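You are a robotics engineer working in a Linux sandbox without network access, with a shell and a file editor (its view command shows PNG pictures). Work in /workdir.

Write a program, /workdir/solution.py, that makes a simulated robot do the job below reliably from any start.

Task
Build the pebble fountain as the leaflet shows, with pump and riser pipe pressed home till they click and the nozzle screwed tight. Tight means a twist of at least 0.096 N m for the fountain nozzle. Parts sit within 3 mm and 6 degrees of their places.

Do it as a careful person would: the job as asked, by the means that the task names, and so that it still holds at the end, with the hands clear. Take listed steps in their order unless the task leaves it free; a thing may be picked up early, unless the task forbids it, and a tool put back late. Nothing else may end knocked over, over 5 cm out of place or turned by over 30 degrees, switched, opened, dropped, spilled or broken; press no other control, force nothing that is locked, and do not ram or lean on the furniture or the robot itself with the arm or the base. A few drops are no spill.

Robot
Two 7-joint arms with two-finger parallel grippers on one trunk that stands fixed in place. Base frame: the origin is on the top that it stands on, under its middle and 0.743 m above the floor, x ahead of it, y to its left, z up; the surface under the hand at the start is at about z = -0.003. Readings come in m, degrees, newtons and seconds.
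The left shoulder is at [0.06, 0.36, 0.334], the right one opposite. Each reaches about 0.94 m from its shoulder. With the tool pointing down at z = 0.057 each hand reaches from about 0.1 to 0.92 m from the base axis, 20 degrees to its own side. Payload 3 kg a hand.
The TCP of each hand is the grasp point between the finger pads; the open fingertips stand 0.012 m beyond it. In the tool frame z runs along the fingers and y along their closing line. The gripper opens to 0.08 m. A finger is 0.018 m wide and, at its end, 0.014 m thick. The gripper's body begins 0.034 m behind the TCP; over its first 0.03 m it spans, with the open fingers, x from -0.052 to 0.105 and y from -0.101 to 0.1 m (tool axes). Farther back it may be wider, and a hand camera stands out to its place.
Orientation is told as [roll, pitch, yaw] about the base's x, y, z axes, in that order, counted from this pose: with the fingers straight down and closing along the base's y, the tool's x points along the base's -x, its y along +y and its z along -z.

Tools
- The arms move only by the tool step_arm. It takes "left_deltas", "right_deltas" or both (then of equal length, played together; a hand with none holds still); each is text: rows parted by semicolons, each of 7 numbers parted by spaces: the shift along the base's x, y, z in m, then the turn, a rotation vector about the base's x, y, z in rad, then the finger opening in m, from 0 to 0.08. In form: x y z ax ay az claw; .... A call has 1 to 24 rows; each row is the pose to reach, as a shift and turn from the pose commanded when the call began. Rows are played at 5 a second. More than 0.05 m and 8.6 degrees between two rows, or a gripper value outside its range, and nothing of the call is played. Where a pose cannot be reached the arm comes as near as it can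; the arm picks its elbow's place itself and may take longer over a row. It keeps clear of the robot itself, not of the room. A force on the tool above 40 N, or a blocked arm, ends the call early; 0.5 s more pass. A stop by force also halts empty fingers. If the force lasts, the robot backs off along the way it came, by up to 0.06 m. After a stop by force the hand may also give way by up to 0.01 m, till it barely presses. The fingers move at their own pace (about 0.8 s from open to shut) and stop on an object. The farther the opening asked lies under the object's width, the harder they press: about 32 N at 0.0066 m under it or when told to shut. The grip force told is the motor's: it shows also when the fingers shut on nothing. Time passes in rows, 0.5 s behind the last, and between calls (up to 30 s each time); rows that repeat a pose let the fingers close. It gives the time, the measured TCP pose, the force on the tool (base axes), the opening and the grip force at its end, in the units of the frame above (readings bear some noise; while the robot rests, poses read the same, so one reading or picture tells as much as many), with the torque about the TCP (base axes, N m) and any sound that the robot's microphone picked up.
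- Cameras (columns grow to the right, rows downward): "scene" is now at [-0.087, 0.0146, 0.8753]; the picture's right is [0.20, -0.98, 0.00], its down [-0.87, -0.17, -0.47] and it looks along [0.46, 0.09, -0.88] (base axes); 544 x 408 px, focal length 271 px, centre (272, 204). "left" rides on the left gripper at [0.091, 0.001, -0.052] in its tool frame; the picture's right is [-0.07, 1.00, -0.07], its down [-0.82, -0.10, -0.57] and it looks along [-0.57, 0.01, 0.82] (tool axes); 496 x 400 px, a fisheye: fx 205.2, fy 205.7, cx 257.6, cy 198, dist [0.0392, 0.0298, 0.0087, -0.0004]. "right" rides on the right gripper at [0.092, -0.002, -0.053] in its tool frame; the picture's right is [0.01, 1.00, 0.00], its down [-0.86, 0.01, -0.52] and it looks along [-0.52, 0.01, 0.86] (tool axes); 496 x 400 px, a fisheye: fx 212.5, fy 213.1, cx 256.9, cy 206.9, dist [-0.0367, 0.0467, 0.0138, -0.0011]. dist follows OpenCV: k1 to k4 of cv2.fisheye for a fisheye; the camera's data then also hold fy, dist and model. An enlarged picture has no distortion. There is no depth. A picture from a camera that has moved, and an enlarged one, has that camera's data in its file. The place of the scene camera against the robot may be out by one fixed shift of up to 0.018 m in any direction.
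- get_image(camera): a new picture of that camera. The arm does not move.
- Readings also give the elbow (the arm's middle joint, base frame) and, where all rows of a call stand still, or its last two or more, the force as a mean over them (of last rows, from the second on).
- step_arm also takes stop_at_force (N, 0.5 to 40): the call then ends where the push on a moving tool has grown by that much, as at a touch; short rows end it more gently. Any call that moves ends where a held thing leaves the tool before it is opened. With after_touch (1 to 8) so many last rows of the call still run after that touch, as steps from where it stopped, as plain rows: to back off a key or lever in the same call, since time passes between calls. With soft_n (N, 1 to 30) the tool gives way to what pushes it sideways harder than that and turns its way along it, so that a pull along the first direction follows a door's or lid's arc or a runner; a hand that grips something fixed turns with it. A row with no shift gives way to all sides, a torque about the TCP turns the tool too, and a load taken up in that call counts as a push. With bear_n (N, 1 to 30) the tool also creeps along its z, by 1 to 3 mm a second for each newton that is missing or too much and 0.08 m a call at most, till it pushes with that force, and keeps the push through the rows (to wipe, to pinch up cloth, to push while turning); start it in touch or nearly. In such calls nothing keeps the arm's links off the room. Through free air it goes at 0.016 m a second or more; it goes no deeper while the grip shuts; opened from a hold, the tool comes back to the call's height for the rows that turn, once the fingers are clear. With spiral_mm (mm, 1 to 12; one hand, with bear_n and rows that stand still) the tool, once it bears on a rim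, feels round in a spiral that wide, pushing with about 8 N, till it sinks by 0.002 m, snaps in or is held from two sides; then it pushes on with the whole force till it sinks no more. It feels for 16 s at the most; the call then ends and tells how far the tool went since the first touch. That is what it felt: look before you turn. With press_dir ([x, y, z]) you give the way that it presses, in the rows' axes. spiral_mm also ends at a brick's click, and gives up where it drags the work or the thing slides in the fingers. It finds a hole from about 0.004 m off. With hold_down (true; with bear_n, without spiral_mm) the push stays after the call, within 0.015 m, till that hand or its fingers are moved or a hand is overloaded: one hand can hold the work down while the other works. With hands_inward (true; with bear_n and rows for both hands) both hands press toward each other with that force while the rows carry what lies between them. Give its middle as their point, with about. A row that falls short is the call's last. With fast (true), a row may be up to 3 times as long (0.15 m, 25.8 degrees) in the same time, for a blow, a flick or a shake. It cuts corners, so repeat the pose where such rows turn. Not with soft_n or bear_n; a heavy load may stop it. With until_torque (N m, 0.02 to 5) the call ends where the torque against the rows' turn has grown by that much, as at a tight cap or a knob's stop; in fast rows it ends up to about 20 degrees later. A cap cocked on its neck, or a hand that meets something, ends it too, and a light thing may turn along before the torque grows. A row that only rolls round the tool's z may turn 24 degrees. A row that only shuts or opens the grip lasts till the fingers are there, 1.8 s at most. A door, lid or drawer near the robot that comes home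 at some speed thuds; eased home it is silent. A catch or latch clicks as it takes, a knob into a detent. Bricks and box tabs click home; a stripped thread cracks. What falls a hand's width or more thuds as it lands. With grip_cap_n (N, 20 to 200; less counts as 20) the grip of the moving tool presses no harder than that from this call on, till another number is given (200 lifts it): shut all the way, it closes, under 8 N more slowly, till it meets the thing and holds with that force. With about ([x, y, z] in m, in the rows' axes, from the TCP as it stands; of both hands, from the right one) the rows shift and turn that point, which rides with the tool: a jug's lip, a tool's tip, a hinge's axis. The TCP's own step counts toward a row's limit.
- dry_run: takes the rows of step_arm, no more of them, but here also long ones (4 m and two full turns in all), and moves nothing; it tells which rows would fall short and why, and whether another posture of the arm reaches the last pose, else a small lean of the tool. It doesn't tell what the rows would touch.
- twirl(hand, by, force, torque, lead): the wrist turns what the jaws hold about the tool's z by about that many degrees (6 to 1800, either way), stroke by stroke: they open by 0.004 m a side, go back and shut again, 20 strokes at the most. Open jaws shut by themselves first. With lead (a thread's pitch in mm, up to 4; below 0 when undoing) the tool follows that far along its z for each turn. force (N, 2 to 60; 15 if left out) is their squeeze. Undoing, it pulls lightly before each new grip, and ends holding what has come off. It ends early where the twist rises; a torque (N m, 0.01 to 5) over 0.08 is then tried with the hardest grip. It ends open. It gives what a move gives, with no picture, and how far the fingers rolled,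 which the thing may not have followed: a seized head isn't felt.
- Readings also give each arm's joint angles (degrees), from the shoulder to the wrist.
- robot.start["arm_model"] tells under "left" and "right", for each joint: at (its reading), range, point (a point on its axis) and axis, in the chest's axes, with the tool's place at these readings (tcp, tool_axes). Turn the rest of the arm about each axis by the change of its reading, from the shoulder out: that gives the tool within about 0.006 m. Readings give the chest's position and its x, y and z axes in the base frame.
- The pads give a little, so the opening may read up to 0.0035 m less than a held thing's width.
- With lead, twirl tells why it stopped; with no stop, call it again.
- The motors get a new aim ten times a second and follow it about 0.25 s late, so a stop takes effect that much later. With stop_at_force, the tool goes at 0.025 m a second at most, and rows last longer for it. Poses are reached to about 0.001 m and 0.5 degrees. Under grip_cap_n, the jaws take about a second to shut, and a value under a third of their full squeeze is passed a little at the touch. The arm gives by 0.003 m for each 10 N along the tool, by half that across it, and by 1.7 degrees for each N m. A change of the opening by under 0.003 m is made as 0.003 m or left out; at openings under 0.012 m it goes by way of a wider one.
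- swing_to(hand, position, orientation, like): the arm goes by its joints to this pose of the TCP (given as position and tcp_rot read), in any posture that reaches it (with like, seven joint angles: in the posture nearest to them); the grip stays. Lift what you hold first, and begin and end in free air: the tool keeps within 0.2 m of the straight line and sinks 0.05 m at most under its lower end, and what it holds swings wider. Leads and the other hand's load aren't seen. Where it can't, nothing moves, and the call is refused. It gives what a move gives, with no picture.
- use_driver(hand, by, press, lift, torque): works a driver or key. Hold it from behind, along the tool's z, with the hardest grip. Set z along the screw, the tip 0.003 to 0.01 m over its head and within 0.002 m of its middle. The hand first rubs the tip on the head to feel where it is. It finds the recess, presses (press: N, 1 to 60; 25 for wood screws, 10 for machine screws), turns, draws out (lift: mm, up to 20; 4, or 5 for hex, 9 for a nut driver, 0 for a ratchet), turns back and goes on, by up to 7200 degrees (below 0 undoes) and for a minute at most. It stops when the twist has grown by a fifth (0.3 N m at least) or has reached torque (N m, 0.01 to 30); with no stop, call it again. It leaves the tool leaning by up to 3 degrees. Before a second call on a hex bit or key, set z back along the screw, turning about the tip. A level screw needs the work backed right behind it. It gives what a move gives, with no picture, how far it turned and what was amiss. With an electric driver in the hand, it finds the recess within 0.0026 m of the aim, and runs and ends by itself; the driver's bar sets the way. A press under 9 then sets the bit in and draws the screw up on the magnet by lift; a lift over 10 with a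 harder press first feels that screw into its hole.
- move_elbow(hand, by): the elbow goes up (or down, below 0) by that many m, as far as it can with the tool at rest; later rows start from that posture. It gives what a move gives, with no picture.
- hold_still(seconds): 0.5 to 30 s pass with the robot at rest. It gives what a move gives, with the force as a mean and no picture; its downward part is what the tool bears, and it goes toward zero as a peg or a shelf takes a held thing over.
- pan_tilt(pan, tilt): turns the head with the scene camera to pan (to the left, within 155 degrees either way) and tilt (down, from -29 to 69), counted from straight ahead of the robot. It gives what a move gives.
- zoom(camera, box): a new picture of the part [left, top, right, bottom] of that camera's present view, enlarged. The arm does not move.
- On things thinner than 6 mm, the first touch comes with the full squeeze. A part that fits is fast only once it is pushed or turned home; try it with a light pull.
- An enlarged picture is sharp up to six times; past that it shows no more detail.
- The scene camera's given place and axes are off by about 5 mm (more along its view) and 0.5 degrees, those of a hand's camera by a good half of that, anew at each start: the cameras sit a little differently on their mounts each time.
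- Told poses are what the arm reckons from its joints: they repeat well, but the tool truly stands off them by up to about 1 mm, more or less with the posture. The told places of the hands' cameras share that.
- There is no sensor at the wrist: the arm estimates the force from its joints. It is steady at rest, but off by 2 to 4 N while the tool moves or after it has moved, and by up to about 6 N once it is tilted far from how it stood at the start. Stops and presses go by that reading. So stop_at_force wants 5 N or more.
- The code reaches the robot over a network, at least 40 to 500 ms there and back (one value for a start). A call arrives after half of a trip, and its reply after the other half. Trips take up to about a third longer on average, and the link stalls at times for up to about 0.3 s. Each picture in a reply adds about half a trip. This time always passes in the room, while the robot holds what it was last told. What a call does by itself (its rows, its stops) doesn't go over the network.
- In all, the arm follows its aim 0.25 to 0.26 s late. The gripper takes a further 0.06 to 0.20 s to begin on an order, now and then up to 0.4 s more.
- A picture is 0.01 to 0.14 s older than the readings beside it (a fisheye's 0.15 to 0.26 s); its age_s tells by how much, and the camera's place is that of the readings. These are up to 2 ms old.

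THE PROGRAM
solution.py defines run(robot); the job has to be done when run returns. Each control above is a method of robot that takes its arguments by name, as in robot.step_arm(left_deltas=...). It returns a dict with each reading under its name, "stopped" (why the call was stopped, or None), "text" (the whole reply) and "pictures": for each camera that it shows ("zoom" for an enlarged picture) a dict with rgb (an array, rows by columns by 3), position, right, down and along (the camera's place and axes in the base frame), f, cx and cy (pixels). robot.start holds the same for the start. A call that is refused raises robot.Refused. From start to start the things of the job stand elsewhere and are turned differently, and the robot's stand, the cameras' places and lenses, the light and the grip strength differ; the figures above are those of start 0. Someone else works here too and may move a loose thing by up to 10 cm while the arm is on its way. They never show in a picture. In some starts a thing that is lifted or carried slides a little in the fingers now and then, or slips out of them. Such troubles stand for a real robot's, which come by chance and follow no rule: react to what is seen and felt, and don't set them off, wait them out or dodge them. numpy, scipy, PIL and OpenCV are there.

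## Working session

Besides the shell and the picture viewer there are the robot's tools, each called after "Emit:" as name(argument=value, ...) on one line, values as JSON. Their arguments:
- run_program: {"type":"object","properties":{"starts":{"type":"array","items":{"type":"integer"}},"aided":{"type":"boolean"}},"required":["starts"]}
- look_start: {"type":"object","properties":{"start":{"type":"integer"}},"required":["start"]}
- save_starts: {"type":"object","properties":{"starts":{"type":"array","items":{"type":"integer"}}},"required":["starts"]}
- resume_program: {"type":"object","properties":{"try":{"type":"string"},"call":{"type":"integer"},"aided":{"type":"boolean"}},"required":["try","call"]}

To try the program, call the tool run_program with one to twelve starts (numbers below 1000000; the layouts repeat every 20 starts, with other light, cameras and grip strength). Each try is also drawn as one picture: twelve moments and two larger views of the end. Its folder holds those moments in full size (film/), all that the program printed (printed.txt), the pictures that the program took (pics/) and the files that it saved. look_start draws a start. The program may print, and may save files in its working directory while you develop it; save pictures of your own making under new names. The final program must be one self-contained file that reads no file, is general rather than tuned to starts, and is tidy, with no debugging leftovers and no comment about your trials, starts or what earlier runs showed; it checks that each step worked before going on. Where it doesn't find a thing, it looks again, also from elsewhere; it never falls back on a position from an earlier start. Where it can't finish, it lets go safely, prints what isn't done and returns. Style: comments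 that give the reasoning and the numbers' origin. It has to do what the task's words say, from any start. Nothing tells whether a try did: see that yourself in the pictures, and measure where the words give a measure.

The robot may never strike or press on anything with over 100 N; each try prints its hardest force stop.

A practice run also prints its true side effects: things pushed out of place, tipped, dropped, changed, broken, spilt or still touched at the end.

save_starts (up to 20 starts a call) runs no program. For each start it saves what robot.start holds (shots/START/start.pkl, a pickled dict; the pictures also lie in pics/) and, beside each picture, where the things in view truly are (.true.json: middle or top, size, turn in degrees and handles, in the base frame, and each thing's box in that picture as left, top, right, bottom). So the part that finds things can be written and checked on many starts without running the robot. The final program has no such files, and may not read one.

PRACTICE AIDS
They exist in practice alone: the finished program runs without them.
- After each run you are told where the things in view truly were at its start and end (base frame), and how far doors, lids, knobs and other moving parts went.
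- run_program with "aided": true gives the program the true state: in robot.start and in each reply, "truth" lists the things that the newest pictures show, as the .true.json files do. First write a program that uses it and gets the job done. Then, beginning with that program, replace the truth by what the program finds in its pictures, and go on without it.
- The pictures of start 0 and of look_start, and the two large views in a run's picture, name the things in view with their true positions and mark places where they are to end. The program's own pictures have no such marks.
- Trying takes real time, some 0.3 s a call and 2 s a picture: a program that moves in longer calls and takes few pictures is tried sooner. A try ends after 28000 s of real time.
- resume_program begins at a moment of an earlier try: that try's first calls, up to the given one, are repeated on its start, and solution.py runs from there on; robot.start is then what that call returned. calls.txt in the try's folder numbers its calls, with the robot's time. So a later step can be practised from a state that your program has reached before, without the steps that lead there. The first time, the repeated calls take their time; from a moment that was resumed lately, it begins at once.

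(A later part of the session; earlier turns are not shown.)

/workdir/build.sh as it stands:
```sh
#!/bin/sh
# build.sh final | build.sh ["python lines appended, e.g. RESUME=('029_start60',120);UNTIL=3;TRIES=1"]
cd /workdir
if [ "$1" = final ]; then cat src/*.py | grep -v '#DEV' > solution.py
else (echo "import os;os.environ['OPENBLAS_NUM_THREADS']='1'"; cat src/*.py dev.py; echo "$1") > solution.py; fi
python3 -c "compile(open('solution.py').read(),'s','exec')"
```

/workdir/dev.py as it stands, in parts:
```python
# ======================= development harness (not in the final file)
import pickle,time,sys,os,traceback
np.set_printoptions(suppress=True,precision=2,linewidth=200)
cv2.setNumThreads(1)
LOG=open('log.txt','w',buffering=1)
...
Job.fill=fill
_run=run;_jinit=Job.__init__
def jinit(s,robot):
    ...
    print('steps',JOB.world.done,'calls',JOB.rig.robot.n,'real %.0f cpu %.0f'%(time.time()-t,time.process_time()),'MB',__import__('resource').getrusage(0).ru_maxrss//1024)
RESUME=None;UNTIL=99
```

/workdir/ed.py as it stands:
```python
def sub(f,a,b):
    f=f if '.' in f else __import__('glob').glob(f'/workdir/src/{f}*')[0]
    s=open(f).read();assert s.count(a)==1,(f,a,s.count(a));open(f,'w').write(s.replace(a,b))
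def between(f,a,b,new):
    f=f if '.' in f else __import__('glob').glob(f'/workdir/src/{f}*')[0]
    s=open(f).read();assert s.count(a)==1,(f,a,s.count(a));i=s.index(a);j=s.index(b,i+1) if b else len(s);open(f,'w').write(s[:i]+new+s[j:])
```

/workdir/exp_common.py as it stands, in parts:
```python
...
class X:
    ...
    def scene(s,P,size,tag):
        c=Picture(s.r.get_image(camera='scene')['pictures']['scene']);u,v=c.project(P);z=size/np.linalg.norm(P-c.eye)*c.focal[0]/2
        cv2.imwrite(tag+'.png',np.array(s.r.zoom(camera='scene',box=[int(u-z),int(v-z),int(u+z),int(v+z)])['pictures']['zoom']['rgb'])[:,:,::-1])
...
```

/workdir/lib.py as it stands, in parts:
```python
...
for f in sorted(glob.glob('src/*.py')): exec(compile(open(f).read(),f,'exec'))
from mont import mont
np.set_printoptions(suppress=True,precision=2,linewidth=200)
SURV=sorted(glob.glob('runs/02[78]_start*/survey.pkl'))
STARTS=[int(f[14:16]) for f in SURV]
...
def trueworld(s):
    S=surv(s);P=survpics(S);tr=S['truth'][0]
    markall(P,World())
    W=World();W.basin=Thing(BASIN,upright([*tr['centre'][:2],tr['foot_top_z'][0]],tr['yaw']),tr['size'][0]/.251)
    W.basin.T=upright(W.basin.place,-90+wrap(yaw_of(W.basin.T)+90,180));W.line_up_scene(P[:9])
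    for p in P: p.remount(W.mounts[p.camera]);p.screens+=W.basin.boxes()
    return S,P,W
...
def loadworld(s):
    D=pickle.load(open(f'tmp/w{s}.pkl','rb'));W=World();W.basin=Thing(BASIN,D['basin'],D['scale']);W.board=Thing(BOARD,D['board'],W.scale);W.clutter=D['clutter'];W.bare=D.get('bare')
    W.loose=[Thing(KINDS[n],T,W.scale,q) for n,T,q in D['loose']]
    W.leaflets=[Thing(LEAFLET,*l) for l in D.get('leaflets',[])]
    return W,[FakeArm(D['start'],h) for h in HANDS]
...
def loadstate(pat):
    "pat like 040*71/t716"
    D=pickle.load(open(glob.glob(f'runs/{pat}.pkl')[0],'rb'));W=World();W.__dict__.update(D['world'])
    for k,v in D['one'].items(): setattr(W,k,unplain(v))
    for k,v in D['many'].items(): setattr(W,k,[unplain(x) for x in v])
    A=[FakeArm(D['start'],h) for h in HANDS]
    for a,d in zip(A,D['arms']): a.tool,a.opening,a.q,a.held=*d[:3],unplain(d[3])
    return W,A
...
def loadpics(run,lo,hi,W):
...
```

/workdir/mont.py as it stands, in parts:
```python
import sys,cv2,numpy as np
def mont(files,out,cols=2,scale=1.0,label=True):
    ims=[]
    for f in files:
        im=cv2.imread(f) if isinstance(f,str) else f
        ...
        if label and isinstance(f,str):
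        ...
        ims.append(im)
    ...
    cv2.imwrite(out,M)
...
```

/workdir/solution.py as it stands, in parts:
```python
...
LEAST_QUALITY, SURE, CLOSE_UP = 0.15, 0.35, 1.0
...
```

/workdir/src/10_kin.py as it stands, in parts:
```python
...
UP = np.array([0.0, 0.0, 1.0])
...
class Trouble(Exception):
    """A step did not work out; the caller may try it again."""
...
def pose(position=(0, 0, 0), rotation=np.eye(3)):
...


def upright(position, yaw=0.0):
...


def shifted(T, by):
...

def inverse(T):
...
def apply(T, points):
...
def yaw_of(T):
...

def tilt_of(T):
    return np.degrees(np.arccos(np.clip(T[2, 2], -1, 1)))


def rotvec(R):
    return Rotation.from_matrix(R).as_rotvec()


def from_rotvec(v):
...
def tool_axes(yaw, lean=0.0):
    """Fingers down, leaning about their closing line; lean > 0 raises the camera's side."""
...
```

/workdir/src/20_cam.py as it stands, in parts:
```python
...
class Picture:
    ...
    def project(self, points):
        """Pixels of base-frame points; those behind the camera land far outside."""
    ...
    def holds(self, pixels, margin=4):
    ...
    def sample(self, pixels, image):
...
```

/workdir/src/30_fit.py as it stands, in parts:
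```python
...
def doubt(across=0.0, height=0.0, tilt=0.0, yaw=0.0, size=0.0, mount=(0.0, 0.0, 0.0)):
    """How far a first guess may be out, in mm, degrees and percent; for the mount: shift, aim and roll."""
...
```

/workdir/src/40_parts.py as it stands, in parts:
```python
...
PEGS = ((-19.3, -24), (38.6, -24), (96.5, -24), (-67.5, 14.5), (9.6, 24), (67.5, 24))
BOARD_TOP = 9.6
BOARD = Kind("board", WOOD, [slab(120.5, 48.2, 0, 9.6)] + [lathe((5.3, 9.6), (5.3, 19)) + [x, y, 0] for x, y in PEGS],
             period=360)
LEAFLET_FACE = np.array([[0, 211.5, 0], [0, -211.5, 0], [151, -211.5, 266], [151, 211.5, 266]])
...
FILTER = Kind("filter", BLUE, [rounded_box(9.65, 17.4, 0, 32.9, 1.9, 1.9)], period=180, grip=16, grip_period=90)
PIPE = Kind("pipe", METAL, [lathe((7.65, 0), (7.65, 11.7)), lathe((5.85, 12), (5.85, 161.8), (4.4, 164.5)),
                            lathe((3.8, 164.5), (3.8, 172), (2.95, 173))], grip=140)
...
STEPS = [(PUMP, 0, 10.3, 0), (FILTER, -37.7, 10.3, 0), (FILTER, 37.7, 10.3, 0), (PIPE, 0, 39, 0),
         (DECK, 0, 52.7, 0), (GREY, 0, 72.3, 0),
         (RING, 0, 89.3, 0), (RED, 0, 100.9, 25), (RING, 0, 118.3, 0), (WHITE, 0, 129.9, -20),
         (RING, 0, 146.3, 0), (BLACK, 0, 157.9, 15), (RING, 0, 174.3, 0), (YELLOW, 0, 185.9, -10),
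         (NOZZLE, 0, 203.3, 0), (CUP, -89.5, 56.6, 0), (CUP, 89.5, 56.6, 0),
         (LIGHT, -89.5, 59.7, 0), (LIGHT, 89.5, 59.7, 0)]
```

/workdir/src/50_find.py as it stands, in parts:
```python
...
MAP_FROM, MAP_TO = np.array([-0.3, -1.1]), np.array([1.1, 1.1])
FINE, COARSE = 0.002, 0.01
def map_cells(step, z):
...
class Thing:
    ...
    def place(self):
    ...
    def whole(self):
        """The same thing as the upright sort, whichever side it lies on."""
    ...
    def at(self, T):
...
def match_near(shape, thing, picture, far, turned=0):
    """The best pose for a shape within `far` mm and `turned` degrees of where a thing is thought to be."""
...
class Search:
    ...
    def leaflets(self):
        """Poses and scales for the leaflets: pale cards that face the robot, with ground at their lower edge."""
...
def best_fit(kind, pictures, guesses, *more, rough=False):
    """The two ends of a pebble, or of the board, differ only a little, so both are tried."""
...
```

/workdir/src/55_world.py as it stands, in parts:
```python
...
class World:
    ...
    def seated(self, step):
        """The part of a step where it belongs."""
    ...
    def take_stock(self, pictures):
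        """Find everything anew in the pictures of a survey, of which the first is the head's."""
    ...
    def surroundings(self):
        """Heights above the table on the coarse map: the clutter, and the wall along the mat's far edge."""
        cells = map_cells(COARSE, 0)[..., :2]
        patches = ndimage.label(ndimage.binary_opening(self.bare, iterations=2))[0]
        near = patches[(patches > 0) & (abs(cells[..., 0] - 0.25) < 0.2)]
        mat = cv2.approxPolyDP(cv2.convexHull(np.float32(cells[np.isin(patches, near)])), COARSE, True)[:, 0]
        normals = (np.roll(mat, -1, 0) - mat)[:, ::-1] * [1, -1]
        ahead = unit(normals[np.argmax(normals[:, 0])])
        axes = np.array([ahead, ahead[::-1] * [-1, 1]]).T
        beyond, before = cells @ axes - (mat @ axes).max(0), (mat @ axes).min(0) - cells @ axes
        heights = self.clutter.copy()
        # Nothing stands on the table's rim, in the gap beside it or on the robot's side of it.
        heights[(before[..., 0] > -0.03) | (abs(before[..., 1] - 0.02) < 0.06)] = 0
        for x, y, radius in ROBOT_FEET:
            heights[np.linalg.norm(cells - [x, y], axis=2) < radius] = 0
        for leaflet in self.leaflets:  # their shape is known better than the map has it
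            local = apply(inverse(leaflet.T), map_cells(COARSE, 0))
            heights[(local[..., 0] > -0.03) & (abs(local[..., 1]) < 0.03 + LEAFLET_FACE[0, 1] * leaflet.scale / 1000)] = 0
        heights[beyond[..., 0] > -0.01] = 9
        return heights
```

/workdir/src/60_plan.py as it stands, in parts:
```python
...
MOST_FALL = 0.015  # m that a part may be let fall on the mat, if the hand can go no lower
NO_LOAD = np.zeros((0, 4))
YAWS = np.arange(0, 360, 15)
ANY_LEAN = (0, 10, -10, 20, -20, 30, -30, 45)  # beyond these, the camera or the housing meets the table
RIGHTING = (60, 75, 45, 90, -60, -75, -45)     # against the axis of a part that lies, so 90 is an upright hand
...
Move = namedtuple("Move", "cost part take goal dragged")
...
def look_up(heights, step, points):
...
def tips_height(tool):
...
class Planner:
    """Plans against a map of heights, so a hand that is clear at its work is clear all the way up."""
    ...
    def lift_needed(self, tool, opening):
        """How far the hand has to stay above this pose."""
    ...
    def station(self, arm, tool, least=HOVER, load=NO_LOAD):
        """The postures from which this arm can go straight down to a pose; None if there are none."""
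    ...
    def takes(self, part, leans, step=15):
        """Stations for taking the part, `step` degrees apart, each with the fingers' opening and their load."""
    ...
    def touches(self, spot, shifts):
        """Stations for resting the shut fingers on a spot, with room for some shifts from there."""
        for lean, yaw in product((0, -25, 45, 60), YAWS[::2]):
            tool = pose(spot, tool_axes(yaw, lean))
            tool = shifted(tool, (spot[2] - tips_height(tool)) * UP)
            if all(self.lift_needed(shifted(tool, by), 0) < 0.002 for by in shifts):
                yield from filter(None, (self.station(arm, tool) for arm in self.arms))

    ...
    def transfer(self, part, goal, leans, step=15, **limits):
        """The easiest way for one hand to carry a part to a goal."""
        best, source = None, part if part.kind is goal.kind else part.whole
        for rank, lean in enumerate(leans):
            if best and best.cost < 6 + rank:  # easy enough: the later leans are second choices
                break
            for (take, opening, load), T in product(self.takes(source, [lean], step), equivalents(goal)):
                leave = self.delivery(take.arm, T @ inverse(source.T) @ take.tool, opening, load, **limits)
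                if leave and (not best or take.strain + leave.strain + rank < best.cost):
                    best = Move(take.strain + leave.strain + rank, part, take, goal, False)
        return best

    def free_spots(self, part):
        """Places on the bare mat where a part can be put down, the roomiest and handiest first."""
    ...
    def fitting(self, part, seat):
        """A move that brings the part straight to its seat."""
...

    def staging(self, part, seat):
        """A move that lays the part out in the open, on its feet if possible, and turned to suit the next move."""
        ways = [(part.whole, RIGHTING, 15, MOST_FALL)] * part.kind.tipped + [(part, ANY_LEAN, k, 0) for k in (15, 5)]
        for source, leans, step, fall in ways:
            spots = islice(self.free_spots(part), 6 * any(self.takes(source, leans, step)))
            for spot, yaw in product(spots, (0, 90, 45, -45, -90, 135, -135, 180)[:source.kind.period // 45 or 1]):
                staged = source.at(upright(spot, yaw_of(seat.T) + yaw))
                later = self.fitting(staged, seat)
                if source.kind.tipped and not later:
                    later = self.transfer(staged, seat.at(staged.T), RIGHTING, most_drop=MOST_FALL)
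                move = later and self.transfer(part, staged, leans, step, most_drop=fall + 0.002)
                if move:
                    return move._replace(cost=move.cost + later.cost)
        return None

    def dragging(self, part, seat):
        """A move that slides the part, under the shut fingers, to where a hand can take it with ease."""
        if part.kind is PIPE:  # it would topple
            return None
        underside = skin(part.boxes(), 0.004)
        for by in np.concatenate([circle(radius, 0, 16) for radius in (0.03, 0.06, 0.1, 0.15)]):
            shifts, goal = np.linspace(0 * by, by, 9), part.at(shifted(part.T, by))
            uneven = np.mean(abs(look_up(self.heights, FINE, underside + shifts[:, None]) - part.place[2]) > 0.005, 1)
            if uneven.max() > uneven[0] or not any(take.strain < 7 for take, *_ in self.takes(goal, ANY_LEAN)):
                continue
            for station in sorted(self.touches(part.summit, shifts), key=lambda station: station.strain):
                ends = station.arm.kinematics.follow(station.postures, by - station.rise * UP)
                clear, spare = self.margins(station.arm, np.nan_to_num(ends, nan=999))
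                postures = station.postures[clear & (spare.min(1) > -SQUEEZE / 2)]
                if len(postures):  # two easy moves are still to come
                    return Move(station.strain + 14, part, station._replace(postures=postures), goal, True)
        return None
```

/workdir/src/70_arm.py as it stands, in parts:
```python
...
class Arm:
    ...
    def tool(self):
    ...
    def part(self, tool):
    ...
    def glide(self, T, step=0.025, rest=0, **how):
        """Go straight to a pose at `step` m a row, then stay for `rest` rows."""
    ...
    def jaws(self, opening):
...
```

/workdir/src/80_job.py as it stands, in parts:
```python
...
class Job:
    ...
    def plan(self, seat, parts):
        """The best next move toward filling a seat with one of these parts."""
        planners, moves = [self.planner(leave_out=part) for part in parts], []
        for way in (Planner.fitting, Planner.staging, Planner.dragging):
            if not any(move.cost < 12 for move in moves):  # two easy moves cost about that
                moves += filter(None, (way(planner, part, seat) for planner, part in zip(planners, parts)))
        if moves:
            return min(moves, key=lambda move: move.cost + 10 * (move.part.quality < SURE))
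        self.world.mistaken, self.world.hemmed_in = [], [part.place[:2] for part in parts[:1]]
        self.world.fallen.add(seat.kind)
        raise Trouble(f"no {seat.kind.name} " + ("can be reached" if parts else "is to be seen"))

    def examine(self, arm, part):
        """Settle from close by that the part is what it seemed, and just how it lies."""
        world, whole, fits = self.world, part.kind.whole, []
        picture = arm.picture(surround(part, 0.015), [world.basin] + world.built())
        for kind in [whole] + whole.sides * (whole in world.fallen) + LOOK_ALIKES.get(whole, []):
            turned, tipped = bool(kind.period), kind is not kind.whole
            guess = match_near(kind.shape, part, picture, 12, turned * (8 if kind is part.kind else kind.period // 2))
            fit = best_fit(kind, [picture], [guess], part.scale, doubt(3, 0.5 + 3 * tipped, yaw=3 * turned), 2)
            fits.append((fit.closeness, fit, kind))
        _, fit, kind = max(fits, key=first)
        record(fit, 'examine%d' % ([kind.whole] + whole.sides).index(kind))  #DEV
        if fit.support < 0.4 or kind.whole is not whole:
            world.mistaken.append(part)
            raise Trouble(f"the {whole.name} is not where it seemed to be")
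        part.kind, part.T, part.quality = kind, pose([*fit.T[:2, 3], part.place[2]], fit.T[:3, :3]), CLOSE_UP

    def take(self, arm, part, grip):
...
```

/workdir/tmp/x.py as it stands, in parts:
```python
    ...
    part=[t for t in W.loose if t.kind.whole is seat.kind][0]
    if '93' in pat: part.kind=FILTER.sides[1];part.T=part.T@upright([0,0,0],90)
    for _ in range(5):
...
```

```bash
cd /workdir && cat > tmp/y.py <<'E'
from lib import *
W,A=loadstate('043*93/t218');seat=W.seated(STEPS[W.done]);part=[t for t in W.loose if t.kind.whole is seat.kind][0];pl=Planner(W,A,part)
print(part.place*1000,W.leaflets[0].place*1000,yaw_of(W.leaflets[0].T))
print([(x,round(float(look_up(pl.heights,FINE,np.array([x/100,.19]))),2)) for x in range(66,76)])
print([(y,round(float(look_up(pl.heights,FINE,np.array([.66,y/100]))),2)) for y in range(8,18)])
for lean in (0,-25,45,60):
    o=[]
    for yaw in YAWS:
        T=pose(part.summit,tool_axes(yaw,lean));T=shifted(T,(part.top-tips_height(T))*UP);o.append(min(999,round(1000*pl.lift_needed(T,0))))
        if o[-1]<2: o[-1]=str(yaw)+str([int(bool(pl.station(a,T))) for a in A])
    print(lean,*o)
E
./py tmp/y.py; R=runs/043_start93;  ./py mont.py tmp/a.png 2 1.2 $(ls $R/pics/*zoom.png | tail -3 | head -2)
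```

```text
[661.94 188.54  -4.91] [ 576.57 -128.84   -4.91] 5.824918635720959
[(66, -0.0), (67, -0.0), (68, -0.0), (69, -0.0), (70, -0.0), (71, -0.0), (72, 9.0), (73, 9.0), (74, 9.0), (75, 9.0)]
[(8, 0.19), (9, 0.2), (10, 0.2), (11, -0.0), (12, -0.0), (13, -0.0), (14, -0.0), (15, -0.0), (16, -0.0), (17, -0.0)]
0 999 999 999 999 999 999 999 999 999 999 999 999 999 999 999 999 999 999 999 999 999 999 999 999
-25 132 183 197 999 999 999 999 999 999 999 999 999 999 999 999 999 999 999 999 999 999 999 999 86
45 999 999 999 999 999 999 999 999 999 999 999 63 109 156 194 999 999 999 999 999 999 999 999 999
60 999 999 999 999 999 999 999 999 999 999 150[0, 0] 45 96 142 194 231 999 999 999 999 999 999 999 999
```

View /workdir/tmp/a.png

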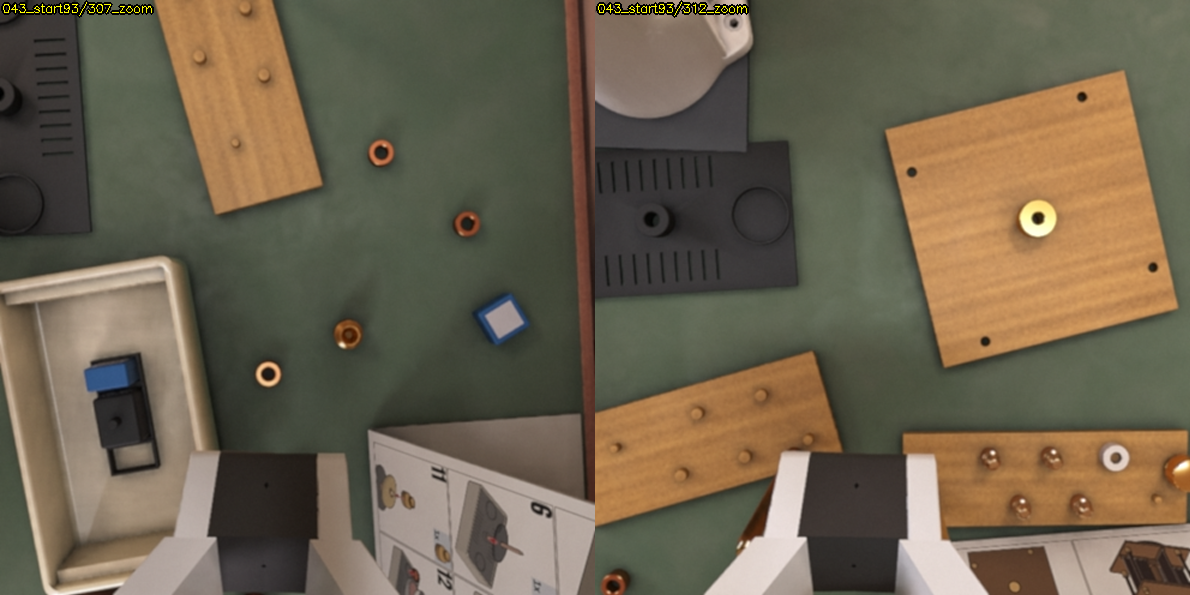

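```bash
cd /workdir && cat > tmp/y.py <<'E'
from lib import *
ims=[]
for s in STARTS:
    S,P,W=trueworld(s);W2,A=loadworld(s);h=W2.surroundings();L=W2.leaflets[0]
    best=None
    for y in np.arange(-.6,.61,.05):
        j=round((y-MAP_FROM[1])/COARSE);i=np.argmax(h[:,j]>5)
        if W2.bare[i-4,j-4:j+5].all() and (best is None or abs(y)<abs(best[1])): best=np.array([MAP_FROM[0]+COARSE*(i-.5),y,W.table])
    if best is None: continue
    G=best+np.stack(np.meshgrid(np.arange(.08,-.04,-.0005),np.arange(.025,-.025,-.0005),[0],indexing='ij'),-1)[:,:,0]
    p=[p for p in P[1:9] if p.holds(p.project(best))][0];im=p.sample(p.project(G),p.rgb)[:,:,::-1].copy();im[160,:30]=(0,255,255);im[120,:15]=(0,255,255);im[80,:15]=(0,255,255);im[:,-2:]=0;ims.append(im)
mont(ims,'tmp/a.png',18,1)
E
./py tmp/y.py
```

```text
(no output)
```

View /workdir/tmp/a.png

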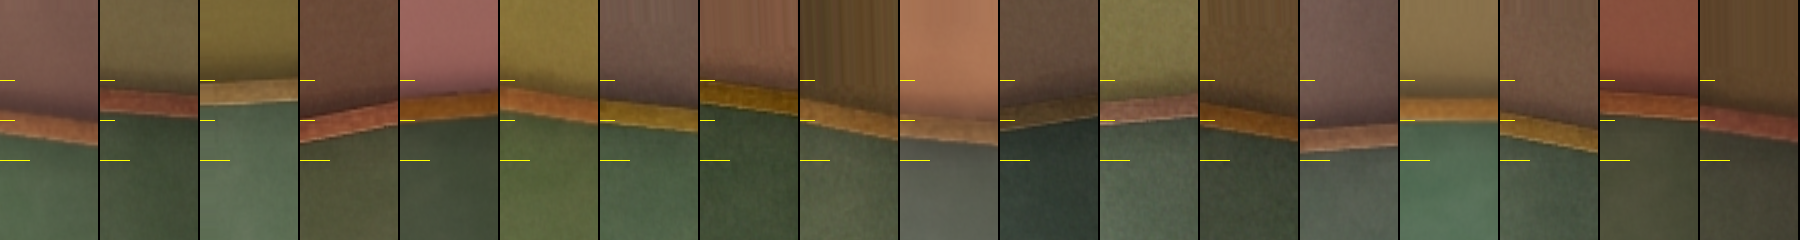

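```bash
cd /workdir && cat > tmp/e.py <<'E'
from ed import *
sub('55','''        heights[(before[..., 0] > -0.03) | (abs(before[..., 1] - 0.02) < 0.06)] = 0
''','''        heights[(before[..., 0] > -0.03) | (beyond[..., 0] > -0.01) | (abs(before[..., 1] - 0.02) < 0.06)] = 0
''')
between('55','''            local = apply(inverse(leaflet.T), map_cells''',None,'''            x, y, _ = np.moveaxis(apply(inverse(leaflet.T), map_cells(COARSE, 0)), 2, 0)
            heights[(x > -0.03) & (abs(y) < 0.03 + LEAFLET_FACE[0, 1] * leaflet.scale / 1000)] = 0
        heights[beyond[..., 0] > 0.005] = 9
        return heights
''')
between('60','    def staging(self','    def dragging','''    def layings(self, part, seat):
        """Moves that lay the part out in the open, on its feet or as it lies, and turned to suit the next move."""
        ways = [(part.whole, RIGHTING, 15, MOST_FALL)] * part.kind.tipped + [(part, ANY_LEAN, k, 0) for k in (15, 5)]
        for source, leans, step, fall in ways:
            spots = islice(self.free_spots(part), 6 * any(self.takes(source, leans, step)))
            for spot, yaw in product(spots, (0, 90, 45, -45, -90, 135, -135, 180)[:source.kind.period // 45 or 1]):
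                staged = source.at(upright(spot, yaw_of(seat.T) + yaw))
                later = self.fitting(staged, seat)
                if source.kind.tipped and not later:
                    later = self.transfer(staged, seat.at(staged.T), RIGHTING, most_drop=MOST_FALL)
                move = later and self.transfer(part, staged, leans, step, most_drop=fall + 0.002)
                if move:
                    yield move._replace(cost=move.cost + later.cost + EASY * (later.goal is not seat))

    def staging(self, part, seat):
        """The easiest of those moves; the longer it has looked, the less it asks."""
        best = None
        for count, move in enumerate(self.layings(part, seat)):
            best = min(best or move, move, key=first)
            if best.cost < 2 * EASY + 3 + count:
                break
        return best

''')
sub('60','best.cost < 6 + rank','best.cost < EASY + rank')
sub('60','''                if len(postures):  # two easy moves are still to come
                    return Move(station.strain + 14, part,''','''                if len(postures):
                    cost = station.strain + EASY * (2.5 + 3 * part.kind.tipped)  # with the moves still to come
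                    return Move(cost, part,''')
sub('60','take.strain < 7 for','take.strain < EASY for')
sub('60','NO_LOAD = ','EASY = 6        # what a move costs that is made in postures with little strain\nNO_LOAD = ')
sub('60','product((0, -25, 45, 60), YAWS[::2])','product((0, -25, 45, 60), YAWS)')
sub('80','move.cost < 12 for move in moves):  # two easy moves cost about that','move.cost < 2 * EASY for move in moves):')
E
./py tmp/e.py; sed -i 's/part.kind=FILTER.sides\[1\]/part.kind=FILTER.sides[0]/' tmp/x.py; ./py tmp/x.py; cat > tmp/y.py <<'E'
from lib import *
W,A=loadstate('043*93/t218');W.fallen={FILTER};W.mistaken=[]
N=sorted(int(os.path.basename(f)[:3]) for f in glob.glob('runs/043*93/pics/*scene.png'));print(N)
P=loadpics('043*93',N[-2],N[-1]-1,W);t=time.time();W.take_stock(P)
for t in sorted([t for t in W.all if t.kind.whole is FILTER],key=lambda t:-t.quality)[:10]: print(([FILTER]+FILTER.sides).index(t.kind),t.place*1000,'%.0f %.2f'%(yaw_of(t.T),t.quality),t.pic.n)
E
./py tmp/y.py
```

```text
fitting 0.0s staging 0.0s dragging 0.8s cost 38.3 left lean 60 [ 0.66  0.19 -0.  ] -> [ 0.62  0.23 -0.  ] True
fitting 0.0s staging 2.6s cost 18.2 left lean 0 [ 0.62  0.23 -0.  ] -> [ 0.59  0.47 -0.  ] True
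fitting 0.2s staging 1.5s cost 17.4 left lean 30 [ 0.59  0.47 -0.  ] -> [ 0.19 -0.03 -0.  ] False
fitting 0.2s cost 5.2 left lean 0 [ 0.19 -0.03 -0.  ] -> [0.34 0.06 0.01] False
fitting 0.1s staging 3.5s cost 38.3 left lean 45 [ 0.07  0.22 -0.  ] -> [ 0.56  0.42 -0.  ] True
fitting 0.2s staging 0.7s cost 11.9 left lean 30 [ 0.56  0.42 -0.  ] -> [ 0.56  0.42 -0.  ] False
fitting 0.2s cost 4.6 left lean 0 [ 0.56  0.42 -0.  ] -> [0.3  0.02 0.01] False
fitting 0.1s staging 0.2s dragging 7.7s cost 17.8 left lean 25 [ 0.09 -0.22 -0.01] -> [ 0.14 -0.2  -0.01] False
fitting 0.1s cost 5.8 left lean 45 [ 0.14 -0.2  -0.01] -> [0.37 0.1  0.09] False
[0, 7, 78, 226, 256, 286]
0 [661.92 188.53  -4.91] 33 0.51 263
1 [667.78 191.35  -4.91] 29 0.44 263
2 [664.67 190.83  -4.91] 125 0.42 277
2 [662.39 187.43  -4.91] 124 0.40 263
0 [663.99 191.87  -4.91] 34 0.39 277
1 [670.03 195.44  -4.91] 34 0.38 277
0 [82.63 10.4  -4.91] 1 0.31 258
2 [74.23 18.32 -4.91] -2 0.23 259
0 [81.11 10.21 -4.91] -4 0.23 259
1 [77.01 11.13 -4.91] -3 0.23 258
```

```bash
cd /workdir && cat > tmp/e.py <<'E'
from ed import *
between('80','''            turned, tipped = bool(kind.period), kind is not kind.whole''','''        _, fit, kind = max(fits''','''            turned, propped = bool(kind.period), kind in PIPE.sides  # a fallen pipe may lie across the board's edge
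            turns = turned * (8 if kind is part.kind else 90)
            guesses = [match_near(kind.shape, part.at(shifted(part.T, up * UP)), picture, 12, turns)
                       for up in (0, 0.005, -0.005)[:1 + 2 * propped]]
            guesses += [guesses[0] @ upright([0, 0, 0], 90)] * (kind in FILTER.sides)  # its face is nearly square
            sigma = doubt(3, 0.5 + 4 * propped, 3 * propped, 3 * turned)
            fit = best_fit(kind, [picture], guesses, part.scale, sigma, 2)
            fits.append((fit.closeness, fit, kind))
        if len(fits) > 2: print('  in kinds', np.round([f[0] for f in fits], 2), np.round(fit.T[2, 0], 3), file=LOG)  #DEV
''')
sub('80','''        part.kind, part.T, part.quality = kind, pose([*fit.T[:2, 3], part.place[2]], fit.T[:3, :3]), CLOSE_UP
''','''        height = max(fit.T[2, 3], world.table) if kind in PIPE.sides else part.place[2]
        part.kind, part.T, part.quality = kind, pose([*fit.T[:2, 3], height], fit.T[:3, :3]), CLOSE_UP
''')
sub('80',"""([kind.whole] + whole.sides).index(kind))""","""([kind.whole] + kind.whole.sides).index(kind))""")
sub('dev.py','''_run=run;''','''_take=Job.take
def take(s,arm,part,grip):
    _take(s,arm,part,grip)
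    if s.world.done in DROPS:
        DROPS.remove(s.world.done);rng=np.random.default_rng(int(1e5*abs(part.place[0])))
        arm.glide(shifted(arm.tool,rng.choice([0,.02,.08,.15])*UP));v=rng.normal(0,.2,3)*[1,1,0]
        arm.glide(pose(arm.tool[:3,3]+.01*UP,from_rotvec(v)@arm.tool[:3,:3]))
        k=arm.held.kind.whole;arm.held=None;arm.jaws(.08);s.world.fallen.add(k);raise Trouble('dev drop')
Job.take=take
_plan=Job.plan
def plan(s,seat,parts):
    t=time.process_time();m=_plan(s,seat,parts)
    if m.goal is not seat or m.part.kind.tipped or m.cost>9: print('  in plan %.1f'%m.cost,'drag' if m.dragged else 'fit' if m.goal is seat else 'lay' if m.goal.kind.tipped else 'stand',m.take.arm.hand,'lean %.0f'%(180-tilt_of(m.take.tool)),m.part.place,m.goal.place,'%.0fs'%(time.process_time()-t),file=LOG)
    return m
Job.plan=plan
_run=run;''')
sub('dev.py','RESUME=None;UNTIL=99','RESUME=None;UNTIL=99;DROPS=[]')
sub('dev.py',"import pickle,time,sys,os,traceback","import pickle,time,sys,os,traceback\ndef tilt_of(T): return np.degrees(np.arccos(np.clip(T[2, 2], -1, 1)))")
sub('lib.py',"from mont import mont","from mont import mont\ndef tilt_of(T): return np.degrees(np.arccos(np.clip(T[2, 2], -1, 1)))")
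between('10','def tilt_of','def rotvec','')
sub('40','BOARD_TOP = 9.6\n','')
E
./py tmp/e.py; grep -n BOARD_TOP src/* *.py | head -3; ./build.sh "UNTIL=4;TRIES=5;DROPS=[0,1,2,3]"
```

```text
solution.py:650:BOARD_TOP = 9.6
```

Emit:
run_program(starts=[80,81,82,83,85,87])

```text
start 80: the program ran to its end; ended at 148 s after 60 calls; force stops 0; side effects: none; picture: runs/045_start80/film.png
truly, at the start (base frame, m): fountain basin middle [0.407, 0.142, 0.028], turned -100.0 degrees; filter cartridge middle [0.433, 0.315, 0.014], turned -65.0 degrees; filter cartridge middle [0.247, 0.255, 0.014], turned 7.0 degrees; fountain deck middle [0.295, 0.474, 0.007], turned -22.0 degrees; candle cup middle [0.118, -0.174, 0.004], turned -132.0 degrees; tea light middle [0.478, -0.278, 0.005], turned -15.0 degrees; candle cup middle [0.297, -0.242, 0.004], turned 72.0 degrees; tea light middle [0.246, 0.032, 0.005], turned 12.0 degrees; grey pebble middle [0.361, -0.14, 0.006], turned 149.0 degrees; spacer ring middle [0.495, 0.598, 0.003], turned -51.0 degrees; red pebble middle [0.183, -0.261, 0.006], turned -8.0 degrees; spacer ring middle [0.652, 0.47, 0.003], turned 73.0 degrees; white pebble middle [0.506, -0.077, 0.006], turned 171.0 degrees; spacer ring middle [0.679, 0.259, 0.003], turned 88.0 degrees; black pebble middle [0.519, 0.063, 0.006], turned -14.0 degrees; yellow pebble middle [0.379, -0.317, 0.005], turned 85.0 degrees
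truly, at the end (base frame, m): fountain basin middle [0.407, 0.142, 0.028], turned -100.0 degrees; filter cartridge middle [0.433, 0.315, 0.014], turned -65.0 degrees; filter cartridge middle [0.247, 0.255, 0.014], turned 7.0 degrees; fountain deck middle [0.295, 0.474, 0.007], turned -22.0 degrees; candle cup middle [0.118, -0.174, 0.004], turned -132.0 degrees; tea light middle [0.478, -0.278, 0.005], turned -15.0 degrees; candle cup middle [0.297, -0.242, 0.004], turned 72.0 degrees; tea light middle [0.246, 0.032, 0.005], turned 12.0 degrees; grey pebble middle [0.361, -0.14, 0.006], turned 149.0 degrees; spacer ring middle [0.495, 0.598, 0.003], turned -51.0 degrees; red pebble middle [0.183, -0.261, 0.006], turned -8.0 degrees; spacer ring middle [0.652, 0.47, 0.003], turned 73.0 degrees; white pebble middle [0.506, -0.077, 0.006], turned 171.0 degrees; spacer ring middle [0.679, 0.259, 0.003], turned 88.0 degrees; black pebble middle [0.519, 0.063, 0.006], turned -14.0 degrees; spacer ring middle [0.287, 0.141, 0.003], turned -160.0 degrees
the right arm finds no clear way
the right arm finds no clear way
the right arm finds no clear way
the right arm finds no clear way
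the right arm finds no clear way
the right arm finds no clear way
the right arm finds no clear way
the right arm finds no clear way
Not done: pump, filter, filter, pipe, deck, grey pebble, ring, red pebble, ring, white pebble, ring, black pebble, ring, yellow pebble, nozzle, cup, cup, tea light, tea light
steps 0 calls 60 real 417 cpu 193 MB 183

start 81: the program ran to its end; ended at 725 s after 418 calls; force stops 0; side effects: none; picture: runs/045_start81/film.png
truly, at the start (base frame, m): fountain basin middle [0.375, 0.143, 0.03], turned -98.0 degrees; filter cartridge middle [0.501, 0.022, 0.015], turned 147.0 degrees; filter cartridge middle [0.202, 0.015, 0.015], turned -48.0 degrees; fountain deck middle [0.208, 0.479, 0.008], turned -91.0 degrees; candle cup middle [0.361, -0.188, 0.005], turned -77.0 degrees; tea light middle [0.22, -0.067, 0.006], turned 49.0 degrees; candle cup middle [0.423, -0.064, 0.005], turned -138.0 degrees; tea light middle [0.511, -0.138, 0.006], turned -137.0 degrees; grey pebble middle [0.354, -0.277, 0.007], turned -178.0 degrees; spacer ring middle [0.198, 0.199, 0.004], turned -166.0 degrees; red pebble middle [0.124, -0.058, 0.007], turned -17.0 degrees; spacer ring middle [0.555, 0.246, 0.004], turned -122.0 degrees; white pebble middle [0.459, -0.196, 0.007], turned -156.0 degrees; spacer ring middle [0.4, 0.619, 0.004], turned -30.0 degrees; black pebble middle [0.062, -0.222, 0.007], turned 93.0 degrees; spacer ring middle [0.402, 0.487, 0.014], turned 64.0 degrees
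truly, at the end (base frame, m): fountain basin middle [0.375, 0.143, 0.03], turned -98.0 degrees; filter cartridge middle [0.463, -0.191, 0.033], turned -80.0 degrees; filter cartridge middle [0.38, 0.181, 0.025], turned -98.0 degrees; fountain deck middle [0.208, 0.479, 0.008], turned -91.0 degrees; candle cup middle [0.361, -0.188, 0.005], turned -77.0 degrees; tea light middle [0.22, -0.067, 0.006], turned 49.0 degrees; candle cup middle [0.423, -0.064, 0.005], turned -138.0 degrees; tea light middle [0.511, -0.138, 0.006], turned -137.0 degrees; grey pebble middle [0.354, -0.277, 0.007], turned -178.0 degrees; red pebble middle [0.124, -0.058, 0.007], turned -17.0 degrees; white pebble middle [0.459, -0.196, 0.007], turned -156.0 degrees; black pebble middle [0.062, -0.222, 0.007], turned 93.0 degrees; yellow pebble middle [0.486, 0.089, 0.006], turned 80.0 degrees; fountain pump middle [0.375, 0.143, 0.028], turned -98.0 degrees; riser pipe middle [0.492, 0.501, 0.097], turned -155.0 degrees; fountain nozzle middle [0.665, 0.495, 0.01], turned 135.0 degrees
dev drop
dev drop
dev drop
no filter can be reached
the filter is no longer where it was
the filter is no longer where it was
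the filter is no longer where it was
Not done: filter, pipe, deck, grey pebble, ring, red pebble, ring, white pebble, ring, black pebble, ring, yellow pebble, nozzle, cup, cup, tea light, tea light
steps 2 calls 418 real 978 cpu 308 MB 543

start 82: the program ran to its end; ended at 1535 s after 823 calls; force stops 0; side effects: none; picture: runs/045_start82/film.png
truly, at the start (base frame, m): fountain basin middle [0.367, -0.01, 0.024], turned -91.0 degrees; filter cartridge middle [0.111, 0.184, 0.01], turned 76.0 degrees; filter cartridge middle [0.185, -0.439, 0.01], turned 149.0 degrees; fountain deck middle [0.235, 0.338, 0.003], turned -102.0 degrees; candle cup middle [0.525, -0.012, -0.001], turned -158.0 degrees; tea light middle [0.488, -0.104, 0.001], turned -155.0 degrees; candle cup middle [0.176, -0.298, -0.001], turned -75.0 degrees; tea light middle [0.552, -0.313, 0.001], turned -140.0 degrees; grey pebble middle [0.413, -0.482, 0.002], turned 54.0 degrees; spacer ring middle [0.462, 0.237, 0.009], turned 5.0 degrees; red pebble middle [0.301, -0.227, 0.002], turned 93.0 degrees; spacer ring middle [0.547, 0.209, -0.001], turned 115.0 degrees; white pebble middle [0.437, -0.295, 0.001], turned -123.0 degrees; spacer ring middle [0.481, 0.105, -0.001], turned 130.0 degrees; black pebble middle [0.187, -0.025, 0.001], turned -109.0 degrees; spacer ring middle [0.569, 0.086, -0.001], turned 100.0 degrees
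truly, at the end (base frame, m): fountain basin middle [0.367, -0.01, 0.024], turned -91.0 degrees; filter cartridge middle [0.368, 0.029, 0.019], turned 89.0 degrees; filter cartridge middle [0.183, -0.44, 0.01], turned 150.0 degrees; fountain deck middle [0.235, 0.338, 0.003], turned -102.0 degrees; candle cup middle [0.525, -0.012, -0.001], turned -158.0 degrees; tea light middle [0.488, -0.104, 0.001], turned -155.0 degrees; candle cup middle [0.176, -0.298, -0.001], turned -75.0 degrees; tea light middle [0.552, -0.313, 0.001], turned -140.0 degrees; grey pebble middle [0.413, -0.482, 0.002], turned 54.0 degrees; spacer ring middle [0.462, 0.237, 0.009], turned 5.0 degrees; red pebble middle [0.301, -0.227, 0.002], turned 93.0 degrees; spacer ring middle [0.547, 0.209, -0.001], turned 115.0 degrees; white pebble middle [0.437, -0.295, 0.001], turned -123.0 degrees; spacer ring middle [0.481, 0.105, -0.001], turned 130.0 degrees; black pebble middle [0.187, -0.025, 0.001], turned -109.0 degrees; spacer ring middle [0.569, 0.086, -0.001], turned 100.0 degrees
dev drop
dev drop
no hand gets a good hold of the filter
no hand gets a good hold of the filter
the filter is no longer where it was
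the filter is no longer where it was
the filter is no longer where it was
the filter is no longer where it was
the filter is no longer where it was
Not done: filter, pipe, deck, grey pebble, ring, red pebble, ring, white pebble, ring, black pebble, ring, yellow pebble, nozzle, cup, cup, tea light, tea light
steps 2 calls 823 real 1618 cpu 544 MB 447

start 83: the program ran to its end; ended at 623 s after 348 calls; force stops 0; side effects: none; picture: runs/045_start83/film.png
truly, at the start (base frame, m): fountain basin middle [0.393, -0.2, 0.028], turned -86.0 degrees; filter cartridge middle [0.157, 0.071, 0.013], turned -146.0 degrees; filter cartridge middle [0.213, 0.057, 0.013], turned 145.0 degrees; fountain deck middle [0.174, 0.204, 0.007], turned 13.0 degrees; candle cup middle [0.365, -0.537, 0.003], turned 70.0 degrees; tea light middle [0.518, -0.231, 0.005], turned -16.0 degrees; candle cup middle [0.296, -0.428, 0.003], turned -164.0 degrees; tea light middle [0.401, -0.364, 0.005], turned 141.0 degrees; grey pebble middle [0.515, -0.359, 0.006], turned -175.0 degrees; spacer ring middle [0.495, -0.072, 0.003], turned -129.0 degrees; red pebble middle [0.443, -0.511, 0.006], turned 117.0 degrees; spacer ring middle [0.581, 0.185, 0.003], turned -125.0 degrees; white pebble middle [0.259, -0.529, 0.005], turned -125.0 degrees; spacer ring middle [0.356, 0.037, 0.003], turned -64.0 degrees; black pebble middle [0.516, -0.666, 0.005], turned -163.0 degrees; spacer ring middle [0.549, -0.014, 0.003], turned 2.0 degrees
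truly, at the end (base frame, m): fountain basin middle [0.393, -0.199, 0.028], turned -86.0 degrees; filter cartridge middle [0.157, 0.071, 0.013], turned -146.0 degrees; filter cartridge middle [0.142, 0.16, 0.01], turned -109.0 degrees; fountain deck middle [0.174, 0.204, 0.007], turned 13.0 degrees; candle cup middle [0.365, -0.537, 0.003], turned 70.0 degrees; tea light middle [0.518, -0.231, 0.005], turned -16.0 degrees; candle cup middle [0.296, -0.428, 0.003], turned -164.0 degrees; tea light middle [0.401, -0.364, 0.005], turned 141.0 degrees; grey pebble middle [0.515, -0.359, 0.006], turned -175.0 degrees; spacer ring middle [0.495, -0.072, 0.003], turned -129.0 degrees; red pebble middle [0.443, -0.511, 0.006], turned 117.0 degrees; spacer ring middle [0.581, 0.185, 0.003], turned -125.0 degrees; white pebble middle [0.259, -0.529, 0.005], turned -125.0 degrees; spacer ring middle [0.356, 0.037, 0.003], turned -64.0 degrees; black pebble middle [0.516, -0.666, 0.005], turned -163.0 degrees; spacer ring middle [0.549, -0.014, 0.003], turned 2.0 degrees
dev drop
dev drop
the filter is no longer where it was
the filter is no longer where it was
the filter is no longer where it was
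the filter is no longer where it was
Not done: filter, filter, pipe, deck, grey pebble, ring, red pebble, ring, white pebble, ring, black pebble, ring, yellow pebble, nozzle, cup, cup, tea light, tea light
steps 1 calls 348 real 869 cpu 273 MB 458

start 85: the program ran to its end; ended at 1051 s after 572 calls; force stops 0; side effects: none; picture: runs/045_start85/film.png
truly, at the start (base frame, m): fountain basin middle [0.384, 0.085, 0.021], turned -107.0 degrees; filter cartridge middle [0.139, 0.061, 0.007], turned -85.0 degrees; filter cartridge middle [0.12, -0.19, 0.007], turned 1.0 degrees; fountain deck middle [0.255, 0.391, 0.001], turned 174.0 degrees; candle cup middle [0.242, -0.352, -0.003], turned -154.0 degrees; tea light middle [0.536, 0.119, -0.001], turned -148.0 degrees; candle cup middle [0.16, -0.264, -0.003], turned 88.0 degrees; tea light middle [0.533, 0.009, -0.001], turned 153.0 degrees; grey pebble middle [0.364, -0.153, 0.0], turned 33.0 degrees; spacer ring middle [0.546, 0.524, -0.003], turned 134.0 degrees; red pebble middle [0.375, -0.267, 0.0], turned -174.0 degrees; spacer ring middle [0.531, 0.241, -0.003], turned -157.0 degrees; white pebble middle [0.195, -0.127, -0.001], turned -156.0 degrees; spacer ring middle [0.591, 0.202, -0.003], turned -141.0 degrees; black pebble middle [0.012, -0.107, -0.001], turned -34.0 degrees; spacer ring middle [0.527, 0.182, -0.003], turned -91.0 degrees
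truly, at the end (base frame, m): fountain basin middle [0.383, 0.084, 0.021], turned -107.0 degrees; filter cartridge middle [0.373, 0.049, 0.017], turned -107.0 degrees; filter cartridge middle [0.394, 0.119, 0.017], turned -107.0 degrees; fountain deck middle [0.255, 0.391, 0.001], turned 174.0 degrees; candle cup middle [0.242, -0.352, -0.003], turned -154.0 degrees; tea light middle [0.536, 0.119, -0.001], turned -148.0 degrees; candle cup middle [0.16, -0.264, -0.003], turned 88.0 degrees; tea light middle [0.533, 0.009, -0.001], turned 153.0 degrees; grey pebble middle [0.364, -0.153, 0.0], turned 33.0 degrees; spacer ring middle [0.548, 0.53, -0.003], turned 136.0 degrees; red pebble middle [0.375, -0.267, 0.0], turned -174.0 degrees; spacer ring middle [0.531, 0.241, -0.003], turned -157.0 degrees; white pebble middle [0.195, -0.127, -0.001], turned -156.0 degrees; spacer ring middle [0.591, 0.202, -0.003], turned -141.0 degrees; black pebble middle [0.012, -0.107, -0.001], turned -34.0 degrees; spacer ring middle [0.527, 0.182, -0.003], turned -91.0 degrees
dev drop
dev drop
dev drop
dev drop
no pipe can be reached
no pipe can be reached
no pipe can be reached
no pipe can be reached
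Not done: pipe, deck, grey pebble, ring, red pebble, ring, white pebble, ring, black pebble, ring, yellow pebble, nozzle, cup, cup, tea light, tea light
steps 3 calls 572 real 1237 cpu 410 MB 533

start 87: the program ran to its end; ended at 773 s after 444 calls; force stops 0; side effects: none; picture: runs/045_start87/film.png
truly, at the start (base frame, m): fountain basin middle [0.375, 0.102, 0.027], turned -88.0 degrees; filter cartridge middle [0.526, 0.213, 0.012], turned 159.0 degrees; filter cartridge middle [0.506, 0.118, 0.012], turned 140.0 degrees; fountain deck middle [0.347, 0.456, 0.005], turned -88.0 degrees; candle cup middle [0.405, -0.194, 0.002], turned -96.0 degrees; tea light middle [0.257, 0.036, 0.003], turned -87.0 degrees; candle cup middle [0.39, -0.315, 0.002], turned 94.0 degrees; tea light middle [0.299, -0.344, 0.003], turned 63.0 degrees; grey pebble middle [0.099, -0.174, 0.004], turned 128.0 degrees; spacer ring middle [0.579, 0.112, 0.001], turned -95.0 degrees; red pebble middle [0.26, -0.136, 0.004], turned -143.0 degrees; spacer ring middle [0.521, 0.028, 0.001], turned -33.0 degrees; white pebble middle [0.22, -0.254, 0.004], turned 45.0 degrees; spacer ring middle [0.499, 0.534, 0.001], turned -146.0 degrees; black pebble middle [0.107, -0.072, 0.004], turned 51.0 degrees; spacer ring middle [0.471, 0.493, 0.011], turned -158.0 degrees
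truly, at the end (base frame, m): fountain basin middle [0.375, 0.102, 0.027], turned -88.0 degrees; filter cartridge middle [0.374, 0.141, 0.022], turned -88.0 degrees; filter cartridge middle [0.801, 0.34, 0.005], turned -8.0 degrees; fountain deck middle [0.347, 0.456, 0.005], turned -88.0 degrees; candle cup middle [0.405, -0.194, 0.002], turned -96.0 degrees; tea light middle [0.257, 0.036, 0.003], turned -87.0 degrees; candle cup middle [0.39, -0.315, 0.002], turned 94.0 degrees; tea light middle [0.299, -0.344, 0.003], turned 63.0 degrees; grey pebble middle [0.099, -0.174, 0.004], turned 128.0 degrees; spacer ring middle [0.579, 0.112, 0.001], turned -95.0 degrees; red pebble middle [0.26, -0.136, 0.004], turned -143.0 degrees; spacer ring middle [0.521, 0.028, 0.001], turned -33.0 degrees; white pebble middle [0.22, -0.254, 0.004], turned 45.0 degrees; spacer ring middle [0.499, 0.534, 0.001], turned -146.0 degrees; black pebble middle [0.107, -0.072, 0.004], turned 51.0 degrees; yellow pebble middle [0.508, -0.096, 0.003], turned 56.0 degrees
dev drop
dev drop
dev drop
no filter can be reached
no filter can be reached
no filter can be reached
no filter can be reached
Not done: filter, pipe, deck, grey pebble, ring, red pebble, ring, white pebble, ring, black pebble, ring, yellow pebble, nozzle, cup, cup, tea light, tea light
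steps 2 calls 444 real 981 cpu 299 MB 525
```

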